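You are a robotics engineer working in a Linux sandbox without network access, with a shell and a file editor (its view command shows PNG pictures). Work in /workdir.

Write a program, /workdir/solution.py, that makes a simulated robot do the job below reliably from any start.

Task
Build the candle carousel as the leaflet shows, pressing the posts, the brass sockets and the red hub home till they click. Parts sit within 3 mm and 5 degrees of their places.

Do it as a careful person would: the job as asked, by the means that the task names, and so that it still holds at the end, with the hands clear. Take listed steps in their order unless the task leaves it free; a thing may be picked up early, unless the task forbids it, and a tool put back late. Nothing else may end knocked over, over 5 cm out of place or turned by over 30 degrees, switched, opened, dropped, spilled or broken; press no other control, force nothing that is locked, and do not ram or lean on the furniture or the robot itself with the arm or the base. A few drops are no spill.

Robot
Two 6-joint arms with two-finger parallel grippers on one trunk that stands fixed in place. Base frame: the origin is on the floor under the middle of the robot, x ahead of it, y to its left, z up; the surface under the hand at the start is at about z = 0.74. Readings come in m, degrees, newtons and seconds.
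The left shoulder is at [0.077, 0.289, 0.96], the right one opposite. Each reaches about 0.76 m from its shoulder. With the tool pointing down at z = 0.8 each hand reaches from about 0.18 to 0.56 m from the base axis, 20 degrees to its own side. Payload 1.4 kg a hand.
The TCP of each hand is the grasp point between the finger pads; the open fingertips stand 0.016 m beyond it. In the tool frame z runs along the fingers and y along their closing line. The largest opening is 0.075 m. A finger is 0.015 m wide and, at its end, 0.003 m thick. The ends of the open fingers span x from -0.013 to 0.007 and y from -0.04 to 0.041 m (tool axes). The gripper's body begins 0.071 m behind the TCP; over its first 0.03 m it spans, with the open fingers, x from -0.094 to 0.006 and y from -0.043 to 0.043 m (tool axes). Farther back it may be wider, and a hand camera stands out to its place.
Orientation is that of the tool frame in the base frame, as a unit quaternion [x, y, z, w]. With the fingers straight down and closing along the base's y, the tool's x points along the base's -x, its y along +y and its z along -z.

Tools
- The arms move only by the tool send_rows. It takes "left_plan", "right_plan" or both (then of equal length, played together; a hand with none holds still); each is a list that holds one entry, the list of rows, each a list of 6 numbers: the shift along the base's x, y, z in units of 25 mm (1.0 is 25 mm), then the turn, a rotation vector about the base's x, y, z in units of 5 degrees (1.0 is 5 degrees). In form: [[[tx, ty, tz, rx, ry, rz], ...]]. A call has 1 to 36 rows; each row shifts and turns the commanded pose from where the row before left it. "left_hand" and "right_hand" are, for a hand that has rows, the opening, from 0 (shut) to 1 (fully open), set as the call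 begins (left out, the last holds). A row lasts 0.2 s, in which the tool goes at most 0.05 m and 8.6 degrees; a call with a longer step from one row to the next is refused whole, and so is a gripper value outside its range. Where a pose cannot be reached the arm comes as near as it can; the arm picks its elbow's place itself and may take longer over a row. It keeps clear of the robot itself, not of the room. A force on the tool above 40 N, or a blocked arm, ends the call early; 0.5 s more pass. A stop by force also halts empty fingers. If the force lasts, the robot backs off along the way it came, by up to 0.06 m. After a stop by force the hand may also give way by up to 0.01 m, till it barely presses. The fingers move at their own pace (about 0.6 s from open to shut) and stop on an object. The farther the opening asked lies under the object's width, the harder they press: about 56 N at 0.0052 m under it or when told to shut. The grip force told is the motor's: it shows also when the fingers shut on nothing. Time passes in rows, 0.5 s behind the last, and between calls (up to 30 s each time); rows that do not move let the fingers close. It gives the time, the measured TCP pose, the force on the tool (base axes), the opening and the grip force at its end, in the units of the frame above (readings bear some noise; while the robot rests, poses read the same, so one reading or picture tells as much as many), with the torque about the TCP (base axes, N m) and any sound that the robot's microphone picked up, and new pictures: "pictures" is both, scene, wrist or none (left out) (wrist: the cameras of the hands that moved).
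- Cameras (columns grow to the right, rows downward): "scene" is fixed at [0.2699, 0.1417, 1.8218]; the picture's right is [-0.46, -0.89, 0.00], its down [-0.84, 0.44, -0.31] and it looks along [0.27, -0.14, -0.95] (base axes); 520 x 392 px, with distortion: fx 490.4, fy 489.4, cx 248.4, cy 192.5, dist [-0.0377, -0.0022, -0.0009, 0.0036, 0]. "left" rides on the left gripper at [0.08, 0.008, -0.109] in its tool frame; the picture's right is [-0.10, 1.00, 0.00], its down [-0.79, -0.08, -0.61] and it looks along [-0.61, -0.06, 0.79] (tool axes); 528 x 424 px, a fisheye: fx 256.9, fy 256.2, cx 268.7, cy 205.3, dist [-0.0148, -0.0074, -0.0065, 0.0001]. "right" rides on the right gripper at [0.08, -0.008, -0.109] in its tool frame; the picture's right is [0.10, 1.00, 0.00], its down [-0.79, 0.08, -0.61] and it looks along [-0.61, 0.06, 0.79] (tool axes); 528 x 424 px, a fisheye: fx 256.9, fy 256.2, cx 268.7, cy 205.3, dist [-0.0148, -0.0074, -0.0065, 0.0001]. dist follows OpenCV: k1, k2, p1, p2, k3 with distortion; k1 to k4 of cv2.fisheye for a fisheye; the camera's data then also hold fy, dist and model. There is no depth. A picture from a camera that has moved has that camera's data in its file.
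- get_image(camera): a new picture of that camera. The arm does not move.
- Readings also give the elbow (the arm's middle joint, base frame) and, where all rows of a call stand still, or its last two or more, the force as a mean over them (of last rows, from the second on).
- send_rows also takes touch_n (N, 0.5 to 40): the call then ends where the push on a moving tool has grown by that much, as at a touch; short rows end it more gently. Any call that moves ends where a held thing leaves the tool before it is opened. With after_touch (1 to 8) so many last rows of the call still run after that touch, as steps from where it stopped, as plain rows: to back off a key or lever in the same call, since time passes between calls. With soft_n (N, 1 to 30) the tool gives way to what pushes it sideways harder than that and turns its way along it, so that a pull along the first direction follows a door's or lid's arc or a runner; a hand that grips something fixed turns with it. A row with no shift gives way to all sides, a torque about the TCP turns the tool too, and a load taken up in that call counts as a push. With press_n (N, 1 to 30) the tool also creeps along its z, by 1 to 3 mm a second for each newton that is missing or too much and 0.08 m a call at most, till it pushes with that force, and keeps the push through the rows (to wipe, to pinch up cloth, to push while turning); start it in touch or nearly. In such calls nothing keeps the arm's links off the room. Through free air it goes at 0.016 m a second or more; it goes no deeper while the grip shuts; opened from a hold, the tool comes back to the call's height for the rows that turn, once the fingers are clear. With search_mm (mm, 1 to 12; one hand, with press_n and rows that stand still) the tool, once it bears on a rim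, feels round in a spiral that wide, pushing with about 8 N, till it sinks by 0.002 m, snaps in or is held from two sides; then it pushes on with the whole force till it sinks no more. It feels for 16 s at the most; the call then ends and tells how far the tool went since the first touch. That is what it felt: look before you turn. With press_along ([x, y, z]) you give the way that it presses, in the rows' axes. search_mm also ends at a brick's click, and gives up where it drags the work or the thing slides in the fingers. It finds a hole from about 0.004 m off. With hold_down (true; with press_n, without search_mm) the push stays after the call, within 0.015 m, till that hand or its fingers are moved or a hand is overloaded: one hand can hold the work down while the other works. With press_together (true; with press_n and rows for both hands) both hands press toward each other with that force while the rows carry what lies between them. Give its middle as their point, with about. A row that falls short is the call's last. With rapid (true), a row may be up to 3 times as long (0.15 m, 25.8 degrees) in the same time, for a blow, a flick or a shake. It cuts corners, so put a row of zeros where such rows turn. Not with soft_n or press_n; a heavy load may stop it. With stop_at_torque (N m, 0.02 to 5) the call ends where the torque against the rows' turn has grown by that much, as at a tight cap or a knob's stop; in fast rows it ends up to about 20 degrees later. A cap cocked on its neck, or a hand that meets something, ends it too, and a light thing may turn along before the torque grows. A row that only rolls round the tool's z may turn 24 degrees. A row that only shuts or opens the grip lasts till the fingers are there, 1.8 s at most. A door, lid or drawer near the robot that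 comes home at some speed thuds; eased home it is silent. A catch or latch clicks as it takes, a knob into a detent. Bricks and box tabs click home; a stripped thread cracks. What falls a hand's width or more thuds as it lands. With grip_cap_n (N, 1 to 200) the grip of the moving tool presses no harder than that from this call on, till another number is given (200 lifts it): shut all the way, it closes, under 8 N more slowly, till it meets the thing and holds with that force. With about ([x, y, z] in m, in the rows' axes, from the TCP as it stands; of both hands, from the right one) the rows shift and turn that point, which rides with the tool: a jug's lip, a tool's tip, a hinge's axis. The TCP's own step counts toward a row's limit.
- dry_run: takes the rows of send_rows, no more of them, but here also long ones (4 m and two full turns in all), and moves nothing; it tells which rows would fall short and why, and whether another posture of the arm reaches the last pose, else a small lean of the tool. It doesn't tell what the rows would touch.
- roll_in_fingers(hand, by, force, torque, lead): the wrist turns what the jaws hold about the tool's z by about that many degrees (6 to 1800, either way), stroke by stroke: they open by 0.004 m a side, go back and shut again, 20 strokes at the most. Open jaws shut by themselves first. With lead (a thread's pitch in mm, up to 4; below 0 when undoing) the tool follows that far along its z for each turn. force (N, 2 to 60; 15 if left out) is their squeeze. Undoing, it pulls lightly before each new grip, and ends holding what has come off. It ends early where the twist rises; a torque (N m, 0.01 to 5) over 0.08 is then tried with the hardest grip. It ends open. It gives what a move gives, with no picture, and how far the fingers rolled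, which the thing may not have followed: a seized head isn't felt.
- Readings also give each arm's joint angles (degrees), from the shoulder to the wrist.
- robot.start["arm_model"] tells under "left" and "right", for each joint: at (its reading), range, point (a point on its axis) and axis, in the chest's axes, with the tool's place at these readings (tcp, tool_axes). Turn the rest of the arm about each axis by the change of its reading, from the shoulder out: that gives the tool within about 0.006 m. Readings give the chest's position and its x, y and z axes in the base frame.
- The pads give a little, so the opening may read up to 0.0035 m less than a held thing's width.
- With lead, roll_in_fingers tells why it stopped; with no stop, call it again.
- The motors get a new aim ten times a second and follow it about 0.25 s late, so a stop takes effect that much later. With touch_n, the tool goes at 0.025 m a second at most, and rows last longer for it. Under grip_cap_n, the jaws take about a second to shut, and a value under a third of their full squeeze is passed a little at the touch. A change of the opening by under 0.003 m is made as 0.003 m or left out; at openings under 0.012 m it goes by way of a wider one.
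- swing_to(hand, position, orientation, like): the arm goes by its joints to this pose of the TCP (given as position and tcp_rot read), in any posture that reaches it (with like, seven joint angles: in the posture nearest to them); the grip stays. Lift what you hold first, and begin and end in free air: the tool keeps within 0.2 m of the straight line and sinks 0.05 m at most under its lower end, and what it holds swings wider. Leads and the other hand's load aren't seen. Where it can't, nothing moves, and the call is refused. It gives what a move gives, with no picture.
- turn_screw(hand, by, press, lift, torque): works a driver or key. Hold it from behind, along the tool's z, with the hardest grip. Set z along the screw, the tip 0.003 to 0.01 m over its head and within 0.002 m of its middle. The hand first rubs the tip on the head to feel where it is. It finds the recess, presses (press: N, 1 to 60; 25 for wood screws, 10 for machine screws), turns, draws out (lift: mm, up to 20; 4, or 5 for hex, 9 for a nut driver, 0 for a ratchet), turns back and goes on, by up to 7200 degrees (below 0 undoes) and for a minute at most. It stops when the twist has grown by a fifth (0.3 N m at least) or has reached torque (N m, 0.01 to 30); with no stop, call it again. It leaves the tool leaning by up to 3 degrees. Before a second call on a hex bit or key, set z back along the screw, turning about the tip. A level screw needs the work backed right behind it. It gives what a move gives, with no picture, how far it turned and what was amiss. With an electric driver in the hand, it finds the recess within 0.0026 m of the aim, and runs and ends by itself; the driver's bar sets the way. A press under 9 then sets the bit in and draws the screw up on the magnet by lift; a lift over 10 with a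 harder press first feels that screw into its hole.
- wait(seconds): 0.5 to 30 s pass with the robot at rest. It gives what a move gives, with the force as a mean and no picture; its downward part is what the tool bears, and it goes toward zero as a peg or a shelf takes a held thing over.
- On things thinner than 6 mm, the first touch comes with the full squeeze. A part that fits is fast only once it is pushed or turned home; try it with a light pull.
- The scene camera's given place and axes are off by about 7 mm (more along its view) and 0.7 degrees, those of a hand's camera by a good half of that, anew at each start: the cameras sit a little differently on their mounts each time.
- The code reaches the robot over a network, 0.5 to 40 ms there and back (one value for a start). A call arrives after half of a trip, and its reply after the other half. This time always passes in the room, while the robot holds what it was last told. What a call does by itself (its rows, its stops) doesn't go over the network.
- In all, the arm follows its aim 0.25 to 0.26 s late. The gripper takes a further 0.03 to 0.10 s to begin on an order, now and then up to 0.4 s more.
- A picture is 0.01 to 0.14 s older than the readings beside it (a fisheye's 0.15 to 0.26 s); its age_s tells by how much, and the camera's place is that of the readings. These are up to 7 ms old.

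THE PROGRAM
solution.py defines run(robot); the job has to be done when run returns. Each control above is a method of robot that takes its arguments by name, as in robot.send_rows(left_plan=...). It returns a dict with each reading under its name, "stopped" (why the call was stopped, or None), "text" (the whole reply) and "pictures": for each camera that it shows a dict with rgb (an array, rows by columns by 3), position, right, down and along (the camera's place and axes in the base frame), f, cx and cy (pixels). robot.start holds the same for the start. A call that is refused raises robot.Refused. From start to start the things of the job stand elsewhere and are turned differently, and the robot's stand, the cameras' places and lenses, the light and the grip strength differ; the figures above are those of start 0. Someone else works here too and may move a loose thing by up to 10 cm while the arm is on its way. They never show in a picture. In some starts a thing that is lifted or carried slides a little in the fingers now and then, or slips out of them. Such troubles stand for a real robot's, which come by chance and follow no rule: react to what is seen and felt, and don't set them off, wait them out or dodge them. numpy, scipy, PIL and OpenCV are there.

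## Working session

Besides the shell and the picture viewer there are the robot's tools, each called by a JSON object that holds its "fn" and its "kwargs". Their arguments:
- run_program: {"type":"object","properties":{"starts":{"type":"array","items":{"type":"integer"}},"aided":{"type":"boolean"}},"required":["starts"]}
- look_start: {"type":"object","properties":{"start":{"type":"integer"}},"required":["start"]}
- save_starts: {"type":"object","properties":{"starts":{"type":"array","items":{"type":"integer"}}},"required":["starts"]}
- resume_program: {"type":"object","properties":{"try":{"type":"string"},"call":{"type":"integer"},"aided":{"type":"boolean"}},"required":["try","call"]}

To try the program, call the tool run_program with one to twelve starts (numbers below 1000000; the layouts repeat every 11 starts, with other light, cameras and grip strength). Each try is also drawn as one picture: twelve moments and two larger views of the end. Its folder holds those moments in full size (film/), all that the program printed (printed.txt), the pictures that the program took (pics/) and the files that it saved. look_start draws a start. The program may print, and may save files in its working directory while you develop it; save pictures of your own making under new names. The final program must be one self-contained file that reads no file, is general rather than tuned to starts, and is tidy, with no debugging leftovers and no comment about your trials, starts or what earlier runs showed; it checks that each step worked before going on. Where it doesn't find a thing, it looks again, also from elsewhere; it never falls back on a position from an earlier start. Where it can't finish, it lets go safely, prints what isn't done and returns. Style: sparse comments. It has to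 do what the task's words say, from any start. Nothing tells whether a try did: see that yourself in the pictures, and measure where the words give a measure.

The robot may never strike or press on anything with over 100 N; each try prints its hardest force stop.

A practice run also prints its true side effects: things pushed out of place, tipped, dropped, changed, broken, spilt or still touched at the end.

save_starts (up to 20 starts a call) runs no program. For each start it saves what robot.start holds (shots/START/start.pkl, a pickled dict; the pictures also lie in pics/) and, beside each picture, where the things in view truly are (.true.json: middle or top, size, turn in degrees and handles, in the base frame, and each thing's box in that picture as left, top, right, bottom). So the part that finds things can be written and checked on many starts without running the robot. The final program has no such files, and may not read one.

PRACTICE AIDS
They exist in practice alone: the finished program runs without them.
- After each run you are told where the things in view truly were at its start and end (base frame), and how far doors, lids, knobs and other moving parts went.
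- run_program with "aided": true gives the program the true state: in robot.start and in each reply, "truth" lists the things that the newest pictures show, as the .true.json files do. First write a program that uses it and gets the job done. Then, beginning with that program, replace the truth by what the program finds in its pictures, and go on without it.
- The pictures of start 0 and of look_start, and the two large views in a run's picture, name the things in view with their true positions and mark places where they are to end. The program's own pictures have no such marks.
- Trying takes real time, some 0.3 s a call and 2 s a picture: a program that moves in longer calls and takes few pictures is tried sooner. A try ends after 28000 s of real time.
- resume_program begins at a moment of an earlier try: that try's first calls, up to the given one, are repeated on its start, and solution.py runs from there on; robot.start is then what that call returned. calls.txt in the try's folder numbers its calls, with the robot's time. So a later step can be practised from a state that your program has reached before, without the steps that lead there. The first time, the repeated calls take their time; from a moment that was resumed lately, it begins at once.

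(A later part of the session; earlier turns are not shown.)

```bash
cd /workdir/dev; export OMP_NUM_THREADS=1; cat > n.sh <<'E'
# n.sh run [from] [to]: compact notes
f=$(ls -d /workdir/runs/$1* | head -1)/notes.txt
awk -v a=${2:-0} -v b=${3:-99999} '$1>=a && $1<=b' $f | grep -v -E "  fit|route|REPLY None|holes" 
E
sh n.sh 015 15 | grep -v peck | grep -E "plan|in hand|stuck|entered|seated|placed|push" | head -40; sh n.sh 015 | sed -n '/plan tree/,$p' | head -32
```

```text
15 plan post 3 19.1 20.8
32 in hand [0.23 -0.74 0.04 -0.41 -0.29 -0.01] 0.663
83 entered [-0.2 -0.0 4.4 -0.0 -0.1 0.2] [0.07 -0.56 1.35 -0.04 -0.32 -0.15]
85 push 10 [490.0 22.5 844.2] False
86 push 16 [490.0 22.8 843.3] True
88 seated [-0.32 -0.35 -0.91 -0.28 0.27 -0.05] [-0.09 -0.72 1.50 0.12 -0.35 -0.16] True
93 placed post [0.29 0.08 -0.81 -1.43 0.72 -0.00] 0.676 [490.9 25.4 762.0]
95 plan post 2 20.8 20.8
118 in hand [-1.7 -0.2 1.9 -0.1 1.1 -0.0] 0.83
155 stuck [-0.38 -0.41 -0.03 0.19 0.25 -0.06]
173 stuck [-0.26 -0.44 -0.57 0.07 0.22 -0.09]
192 entered [0.9 0.4 3.2 0.4 -0.1 0.0] [-1.4 -0.5 1.9 -0.4 1.4 0.1]
194 push 10 [487.9 -131.8 843.7] False
195 push 16 [488.2 -131.7 842.6] True
197 seated [0.6 0.1 -1.5 -0.4 0.9 0.0] [-1.7 -0.4 2.0 -0.2 0.7 0.1] True
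202 placed post [0.1 0.1 -1.8 -0.2 1.1 0.0] 0.844 [491.5 -129.7 759.7]
207 plan turntable 14 20.8 20.8
232 in hand [-0.03 0.25 0.39 -0.27 -0.11 -0.52] 0.804
261 entered [0.3 -1.1 4.8 -0.4 -0.6 -0.1] [0.30 -0.47 0.23 -0.13 -0.11 -0.40]
264 seated [0.00 -0.43 -0.49 0.18 0.09 -0.31] [0.31 -0.63 0.15 -0.08 -0.02 -0.37] False
269 placed turntable [0.20 0.29 0.42 0.02 0.20 0.40] 0.8 [490.1 -49.4 765.5]
272 plan tree 6 4.01 2.99
291 in hand [-1.07 -0.33 0.38 -1.11 1.31 -0.00] 0.588
331 stuck [-1.0 -0.5 -1.3 -1.2 -2.5 0.3]
349 stuck [-0.32 -0.94 -1.31 -0.23 -0.32 -0.33]
365 stuck [0.2 1.4 -1.4 -0.3 0.1 -1.7]
406 stuck [-0.30 -0.65 -1.35 -0.31 -0.25 -1.08]
431 stuck [0.81 0.97 -1.32 0.28 -0.27 -1.25]
466 stuck [-0.11 0.85 -1.40 0.09 0.22 -1.30]
487 stuck [0.7 -0.9 -1.1 -0.6 -0.3 -2.1]
512 stuck [0.24 0.60 -1.24 0.16 -0.10 -0.39]
272 plan tree 6 4.01 2.99
287 grip miss [-0.08 0.38 -0.19 -0.44 0.19 0.01]
289 width 0.0224 55.7
291 in hand [-1.07 -0.33 0.38 -1.11 1.31 -0.00] 0.588
291 aim [2.4]
296 watch 2.51 74
304 hover [0.2 0.3 -4.1 0.5 -1.2 0.1]
318 hover [0.5 -1.3 -2.6 -0.2 -1.4 0.0]
325 hover [0.2 -0.5 -2.0 -0.1 -1.1 0.3]
326 peck [-0.23 -0.29 -0.26 -0.11 -1.05 0.35]
327 peck [-0.84 -0.80 -0.10 -0.22 -0.93 0.35]
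328 peck [-0.89 -0.77 -0.11 -0.22 -0.93 0.36]
329 peck [-0.94 -0.79 -0.12 -0.22 -0.92 0.36]
331 stuck [-1.0 -0.5 -1.3 -1.2 -2.5 0.3]
336 hover [0.6 0.0 -2.9 0.3 0.3 -0.2]
342 hover [0.1 -0.3 -2.6 0.5 0.4 -0.1]
343 peck [0.42 -0.02 -1.49 0.64 0.30 -0.14]
344 peck [0.17 -0.19 -0.61 0.62 0.32 -0.13]
345 peck [-0.42 -0.61 -0.81 0.47 0.47 -0.11]
346 peck [-0.47 -0.56 -0.80 0.47 0.47 -0.10]
347 peck [-0.50 -0.56 -0.80 0.46 0.48 -0.10]
349 stuck [-0.32 -0.94 -1.31 -0.23 -0.32 -0.33]
355 hover [0.3 0.8 -3.4 0.3 0.4 0.3]
359 hover [-0.0 0.6 -2.6 0.5 0.7 0.5]
360 peck [-0.44 0.37 -0.85 0.41 0.74 0.51]
361 peck [-0.53 0.29 -0.77 0.40 0.75 0.51]
362 peck [-0.86 0.40 -0.75 0.39 0.77 0.55]
363 peck [-1.00 0.33 -0.83 0.39 0.79 0.56]
365 stuck [0.2 1.4 -1.4 -0.3 0.1 -1.7]
369 hover [-1.2 -0.4 -4.6 0.4 0.4 0.8]
383 hover [-0.1 -1.7 -2.8 0.1 0.1 0.3]
393 hover [-0.1 -1.1 -2.3 0.3 0.3 0.3]
```

```bash
cd /workdir/dev; export OMP_NUM_THREADS=1; python3 v2.py 015 291,303,304,324,325,330,331,349 30; awk '$1>=291 && $1<=349' ../runs/015_start0/notes.txt | grep fit | head -24
```

```text
291   fit right tree:0.59/52 s1.9
291   fit right tree:0.64/52 s1.5
295   fit right base:0.86/111 turn:0.68/193 post:0.78/105 post:0.82/68 s4.2
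295   fit right tree:0.51/50 s0.8
295   fit right tree:0.52/51 s0.6
299   fit right base:0.85/101 turn:0.65/163 post:0.80/97 post:0.81/63 s2.0
299   fit right tree:0.48/51 s0.7
299   fit right tree:0.51/51 s0.4
300   fit left base:0.83/111 turn:0.53/110 post:0.83/31 post:0.83/42 s1.4
300   fit left tree:0.69/7 s1.6
303   fit right base:0.86/104 turn:0.63/133 post:0.81/96 post:0.84/57 s1.2
303   fit right tree:0.46/51 s0.4
303   fit right tree:0.48/50 s0.2
304   fit left base:0.69/105 turn:0.54/105 post:0.81/31 post:0.84/43 s0.8
304   fit left base:0.69/105 turn:0.54/105 post:0.83/31 post:0.84/42 s0.7
304   fit left tree:0.56/7 s1.7
317   fit right base:0.86/104 turn:0.55/128 post:0.80/95 post:0.83/57 s1.5
317   fit right tree:0.48/49 s0.6
317   fit right tree:0.53/50 s0.3
318   fit left base:0.78/110 turn:0.54/103 post:0.83/34 post:0.82/44 s1.0
318   fit left tree:0.36/6 s1.8
324   fit right base:0.85/103 turn:0.58/128 post:0.79/94 post:0.81/57 s1.1
324   fit right tree:0.50/47 s0.2
324   fit right tree:0.59/43 s0.2
```

View /workdir/view/a.png

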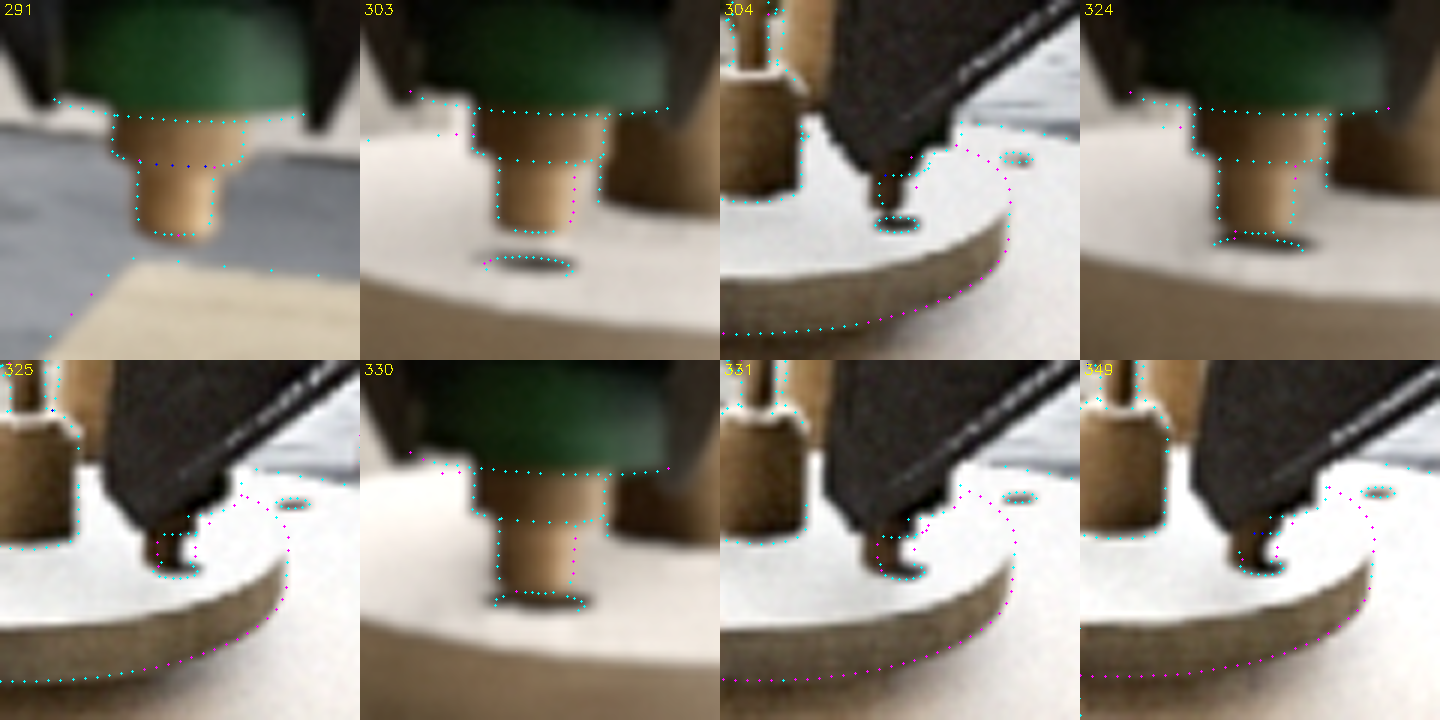

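```bash
cd /workdir; ls; wc -l src/* dev/*.py
```

```text
dev
pics
runs
shots
solution.py
src
start0
view
   214 src/10_geom.py
    62 src/20_parts.py
   201 src/30_world.py
   287 src/40_see.py
   244 src/50_arm.py
   483 src/60_job.py
    19 dev/an1.py
    33 dev/an2.py
    35 dev/an3.py
    16 dev/an4.py
    21 dev/an5.py
    24 dev/an6.py
    18 dev/col.py
    41 dev/exp2.py
    57 dev/exp3.py
    44 dev/exp4.py
    19 dev/exp5.py
    31 dev/exp_base.py
    48 dev/geo.py
    32 dev/kin.py
    24 dev/lib.py
    45 dev/rect.py
    33 dev/rp.py
    76 dev/sfm.py
    34 dev/t1.py
    31 dev/t2.py
    18 dev/t3.py
    35 dev/t4.py
    31 dev/t5.py
    27 dev/t6.py
     6 dev/t7.py
    19 dev/t8.py
    10 dev/t9.py
     3 dev/v1.py
    19 dev/v2.py
    16 dev/vw.py
    47 dev/wrap.py
  2403 total
```

```bash
cd /workdir; cat src/10_geom.py src/20_parts.py
```

```text
"""Builds the candle carousel.

A Kalman filter holds the arms' errors, the cameras' mounts and the pose of every part; it is
updated by matching the parts' outlines to the pictures. One arm works while the other watches.
"""
import cv2
import numpy as np
from scipy.sparse.csgraph import dijkstra
from scipy.spatial import ConvexHull
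from scipy.spatial.transform import Rotation

MM = 0.001
DEG = np.pi / 180
TABLE = 0.74
UP = np.array([0.0, 0.0, 1.0])
RANDOM = np.random.default_rng(0)
norm = np.linalg.norm


# ---------------------------------------------------------------- poses

def pose(position=(0, 0, 0), turn=(0, 0, 0)):
    T = np.eye(4)
    T[:3, :3] = Rotation.from_rotvec(turn).as_matrix()
    T[:3, 3] = position
    return T


def place(x=0.0, y=0.0, z=0.0, yaw=0.0):
    """A pose from millimetres and degrees."""
    return pose(np.array([x, y, z]) * MM, UP * yaw * DEG)


def inverse(T):
    return np.linalg.inv(T)


def apply(T, points):
    return points @ np.swapaxes(T[..., :3, :3], -1, -2) + (T[..., None, :3, 3] if T.ndim > 2 else T[:3, 3])


def shifted(T, shift):
    T = T.copy()
    T[..., :3, 3] += shift
    return T


def turn_between(A, B):
    """The rotation vector, in base axes, that takes pose A to pose B."""
    return Rotation.from_matrix(B[..., :3, :3] @ np.swapaxes(A[..., :3, :3], -1, -2)).as_rotvec()


def adjoint(T):
    R = T[:3, :3]
    return np.block([[R, np.cross(T[:3, 3], R.T).T], [np.zeros((3, 3)), R]])


def unit(v):
    return v / (norm(v, axis=-1, keepdims=True) + 1e-12)


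def heading(v):
    return np.arctan2(v[1], v[0])


def wrap(angle, period=2 * np.pi):
    return (angle + period / 2) % period - period / 2


def ramp(x, low, high):
    return np.clip((x - low) / (high - low), 0, 1)


def spread(mm_xy, mm_z, deg_tilt, deg_yaw):
    return np.array([mm_xy * MM, mm_xy * MM, mm_z * MM, deg_tilt * DEG, deg_tilt * DEG, deg_yaw * DEG])


# ---------------------------------------------------------------- solids

class Solid:
    """Mesh edges (ends and the two face normals) for outlines, and balls for clearance."""
    hides = True

    def finish(self, colour, edges, balls):
        self.colour = colour
        self.a, self.b, self.n0, self.n1 = (np.array(e, float) for e in zip(*edges))
        self.balls = np.array(balls, float).reshape(-1, 4)
        ends = np.vstack([self.a, self.b])
        self.low, self.high = ends.min(0), ends.max(0)
        self.middle, self.size = (self.low + self.high) / 2, norm(self.high - self.low) / 2

    def outline(self, eye):
        view = eye - self.a
        return ((view * self.n0).sum(1) > 0) != ((view * self.n1).sum(1) > 0)


class Lathe(Solid):
    """A body of revolution about z; the profile lists (radius, height) in mm from the bottom up."""

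    def __init__(self, colour, profile, at=(0, 0)):
        profile = np.array(profile, float) * MM
        self.at = np.array([*at, 0.0]) * MM
        self.r, self.z = profile[:, 0], profile[:, 1] + 1e-7 * np.arange(len(profile))
        self.radius = self.r.max()
        sides = int(np.clip(self.radius / MM * 1.5, 24, 120))
        step = 2 * np.pi / sides
        closed = np.vstack([[0, profile[0, 1] - 1e-9], profile, [0, profile[-1, 1] + 1e-9]])
        along = unit(np.diff(closed, axis=0))
        normals = np.c_[along[:, 1], -along[:, 0]]

        def swept(rz, angle):
            return np.array([rz[0] * np.cos(angle), rz[0] * np.sin(angle), rz[1]])

        edges = []
        for t in np.arange(sides) * step:
            for i, p in enumerate(profile):
                before, after = normals[i], normals[i + 1]
                if p[0] > 0 and before[0] * after[1] > before[1] * after[0]:
                    edges.append((swept(p, t) + self.at, swept(p, t + step) + self.at,
                                  swept(before, t + step / 2), swept(after, t + step / 2)))
                if i + 1 < len(profile):
                    edges.append((swept(p, t) + self.at, swept(profile[i + 1], t) + self.at,
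                                  swept(after, t - step / 2), swept(after, t + step / 2)))
        if self.radius < 15 * MM:
            heights = np.linspace(self.z[0], self.z[-1], int((self.z[-1] - self.z[0]) / (5 * MM)) + 2)
            balls = [[*self.at[:2], z, min(np.interp(z, self.z, self.r), z - self.z[0], self.z[-1] - z)]
                     for z in heights]
        else:
            angles = np.arange(0, 2 * np.pi, 8 * MM / self.radius)
            balls = [[*(swept((self.radius, self.z[-1]), t) + self.at), 0] for t in angles]
        self.finish(colour, edges, balls)

    def distance(self, points):
        p = points - self.at
        side = np.hypot(p[..., 0], p[..., 1]) - self.radius
        end = np.maximum(self.z[0] - p[..., 2], p[..., 2] - self.z[-1])
        return np.hypot(np.maximum(side, 0), np.maximum(end, 0)) + np.minimum(np.maximum(side, end), 0)

    def hit(self, eye, rays, margin):
        """How far along each ray the solid begins."""
        with np.errstate(divide='ignore', invalid='ignore'):
            t0, t1 = (self.low - margin - eye) / rays, (self.high + margin - eye) / rays
        near, far = np.maximum(np.minimum(t0, t1).max(1), 0), np.maximum(t0, t1).min(1)
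        depth = np.full(len(rays), np.inf)
        k = np.flatnonzero(near < far)
        t = near[k, None] + (far - near)[k, None] * np.linspace(0.002, 0.998, 24)
        p = eye - self.at + rays[k, None] * t[..., None]
        inside = np.hypot(p[..., 0], p[..., 1]) < np.interp(p[..., 2], self.z, self.r) + margin
        depth[k] = np.where(inside, t, np.inf).min(1)
        return depth


class Block(Solid):
    """The convex hull of corners given in mm."""

    def __init__(self, colour, corners):
        hull = ConvexHull(np.array(corners, float) * MM)
        self.planes = np.unique(hull.equations.round(7), axis=0)
        edges, balls = [], []
        for i, face in enumerate(hull.simplices):
            for k, j in enumerate(hull.neighbors[i]):
                n0, n1 = hull.equations[i, :3], hull.equations[j, :3]
                if j > i and n0 @ n1 < 0.99999:
                    a, b = hull.points[np.delete(face, k)]
                    edges.append((a, b, n0, n1))
                    balls += list(np.linspace(a, b, int(norm(b - a) / (9 * MM)) + 2))
        balls = np.array(balls)
        balls = balls[np.unique(np.round(balls / (4 * MM)), axis=0, return_index=True)[1]]
        self.finish(colour, edges, np.c_[balls, np.zeros(len(balls))])

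    def distance(self, points):
        faces = (points @ self.planes[:, :3].T + self.planes[:, 3]).max(-1)
        box = norm(np.maximum(np.maximum(self.low - points, points - self.high), 0), axis=-1)
        return np.where(faces > 0, np.maximum(faces, box), faces)

    def hit(self, eye, rays, margin):
        rate = rays @ self.planes[:, :3].T + 1e-12
        t = (margin - self.planes[:, :3] @ eye - self.planes[:, 3]) / rate
        near, far = np.where(rate < 0, t, 0).max(1), np.where(rate > 0, t, np.inf).min(1)
        return np.where(near < far, near, np.inf)


class Hole(Solid):
    """The dark mouth of a hole in a level face."""
    hides = False

    def __init__(self, at, radius, sides=20):
        angles = at[3] * DEG + (np.arange(sides + 1) + 0.5) * 2 * np.pi / sides
        out = np.c_[np.cos(angles), np.sin(angles), 0 * angles]
        rim = (np.array(at[:3]) + out * radius / np.cos(np.pi / sides)) * MM
        out = (out[1:] + out[:-1]) * 1e-3
        self.finish('hole', list(zip(rim[:-1], rim[1:], out + UP, out - UP)), [])

    def outline(self, eye):
        return unit(eye - self.a)[:, 2] > 0.2


def box(colour, xs, ys, zs, corner=0.0, bevel=0.0):
    """A box with its upright edges rounded by `corner` and its level edges cut by `bevel`."""
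    angles = np.array([0, 30, 60, 90]) * DEG if corner else [0]
    levels = {(zs[0], bevel), (zs[0] + bevel, 0), (zs[1] - bevel, 0), (zs[1], bevel)}
    return Block(colour, [(x + sx * ((corner - cut) * np.cos(t) - corner), y + sy * ((corner - cut) * np.sin(t) - corner), z)
                          for x, sx in zip(xs, (-1, 1)) for y, sy in zip(ys, (-1, 1))
                          for z, cut in sorted(levels) for t in angles])


def disc(colour, radius, height, bevel):
    return Lathe(colour, [(radius - bevel, 0), (radius, bevel), (radius, height - bevel), (radius - bevel, height)])


def polar(radius, angle, z):
    return radius * np.cos(angle * DEG), radius * np.sin(angle * DEG), z, angle


# ---------------------------------------------------------------- the kit, in mm

BASE_TOP = 22
POST_HOLES = [(0, 78, BASE_TOP, 0), (0, -78, BASE_TOP, 0)]
SOCKET_HOLES = [polar(90, a, BASE_TOP) for a in (0, 125, -125)]
TREE_HOLES = [polar(37, a, 10) for a in (0, 120, 240)]
VANE_HOLES = [polar(19, a, 24) for a in range(0, 360, 60)]
TRAY_PLACES = {'post': [(26, y, 20) for y in (100, 50)], 'candle': [(26, y, 6) for y in (0, -50, -100)],
               'tree': [(-26, y, 20) for y in (125, 75, 25)], 'socket': [(-26, y, 20) for y in (-25, -75, -125)]}
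RACK_PLACES = [(0, 45 * (i - 2.5), 26.2) for i in range(6)]


def vane_solids():
    c, s = np.cos(35 * DEG), np.sin(35 * DEG)
    blade = [(x, side * w * c - t * s, 6 + side * w * s + t * c)
             for x, w in ((36, 9), (87, 21.7), (96.5, 18.7), (101.5, 8)) for side in (-1, 1) for t in (-1.4, 1.4)]
    return [box('wood', (-4.2, 42.2), (-5, 5), (0, 12)), Block('wood', blade), box('wood', (-4, 4), (-4, 4), (-17, 0))]


def kit_shapes():
    """Each part's origin lies on its axis, where it comes to rest on the part beneath it."""
    return {
        'base': [disc('wood', 112, BASE_TOP, 0.5), Lathe('brass', [(8.8, BASE_TOP), (8.8, 25.8)]),
                 Lathe(None, [(2.5, 26), (2.5, 46), (0.8, 50)]),
                 *[Hole(h, 5.1) for h in POST_HOLES], *[Hole(h, 4.1) for h in SOCKET_HOLES]],
        'tray': [box('wood', (-46, 46), (-145, 145), (0, 20), 4.5, 0.6)],
        'rack': [box('wood', (-48.5, 9.5), (-135, 135), (0, 26), 4.5, 0.8)],
        'post': [Lathe('wood', [(3.5, -14), (4.5, -12.5), (4.5, 0)]),
                 Lathe('wood', [(9.6, 0), (9.6, 10), (8.1, 14.6), (9.5, 22), (7.5, 29), (7.5, 119.5), (8.6, 122),
                                (8.6, 130)]),
                 Lathe('wood', [(4, 130), (4, 143.5), (1.5, 147.5)])],
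        'turntable': [disc('white', 52, 10, 0.5), Lathe('wood', [(9.8, 10), (9.8, 30), (6.8, 34)]),
                      Lathe('wood', [(3.5, 34), (3.5, 166), (1.2, 169.5)]), *[Hole(h, 4.1) for h in TREE_HOLES]],
        'tree': [Lathe('wood', [(2.8, -7), (3.5, -6), (3.5, 0), (6, 0), (6, 5)]),
                 Lathe('green', [(11.9, 5), (11.9, 14.2), (8.7, 19.8), (9.5, 22), (9.5, 29), (6.5, 34.5),
                                 (7, 37), (7, 41), (0.3, 55)])],
        'bar': [box('red', (-13, 13), (-95, 95), (0, 12), 6, 1), *[Hole((0, y, 12, 0), 4.8) for y in (-78, 0, 78)]],
        'socket': [Lathe('brass', [(3.5, -10), (3.5, 0)]),
                   Lathe('brass', [(13.7, 0), (13.7, 3.3), (10.4, 3.3), (10.4, 17.5)])],
        'candle': [Lathe('red', [(7, 0), (7, 61), (2.5, 67.2)]), Lathe(None, [(0.7, 67), (0.7, 71)])],
        'hub': [disc('red', 29, 24, 0.8), *[Hole(h, 4.4, 4) for h in VANE_HOLES]],
        'vane': vane_solids(),
    }


# Slices of a finger: z, x of its far edge, y of its inner and outer face.
FINGER = [(16, -8, 0, 3), (-3, -20, 0, 6.5), (-25, -37, 1, 12), (-42, -54, 2, 17), (-62, -94, 3, 24), (-71, -94, 3, 24)]


def finger_solids(side):
    return [Block(None, [(x, side * y, z) for z, far, *ys in FINGER[i:j] for x in (far, 7) for y in ys])
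            for i, j in ((0, 2), (1, 4), (3, 6))]


def hand_solids(camera):
    x, y, z = camera / MM
    return [box(None, (-94, 6), (-43, 43), (-101, -71)), Lathe(None, [(32, -190), (32, -101)], (-44, 0)),
            Block(None, [(x + a, y + b, z + c) for a, c in ((-11, -8), (11, 8), (25, -10), (3, -26)) for b in (-13, 13)]),
            Block(None, [(a, b + y * (a > 0), c + d) for a, c in ((-14, -135), (x + 8, z - 10))
                         for b in (-8, 8) for d in (-8, 8)])]
```

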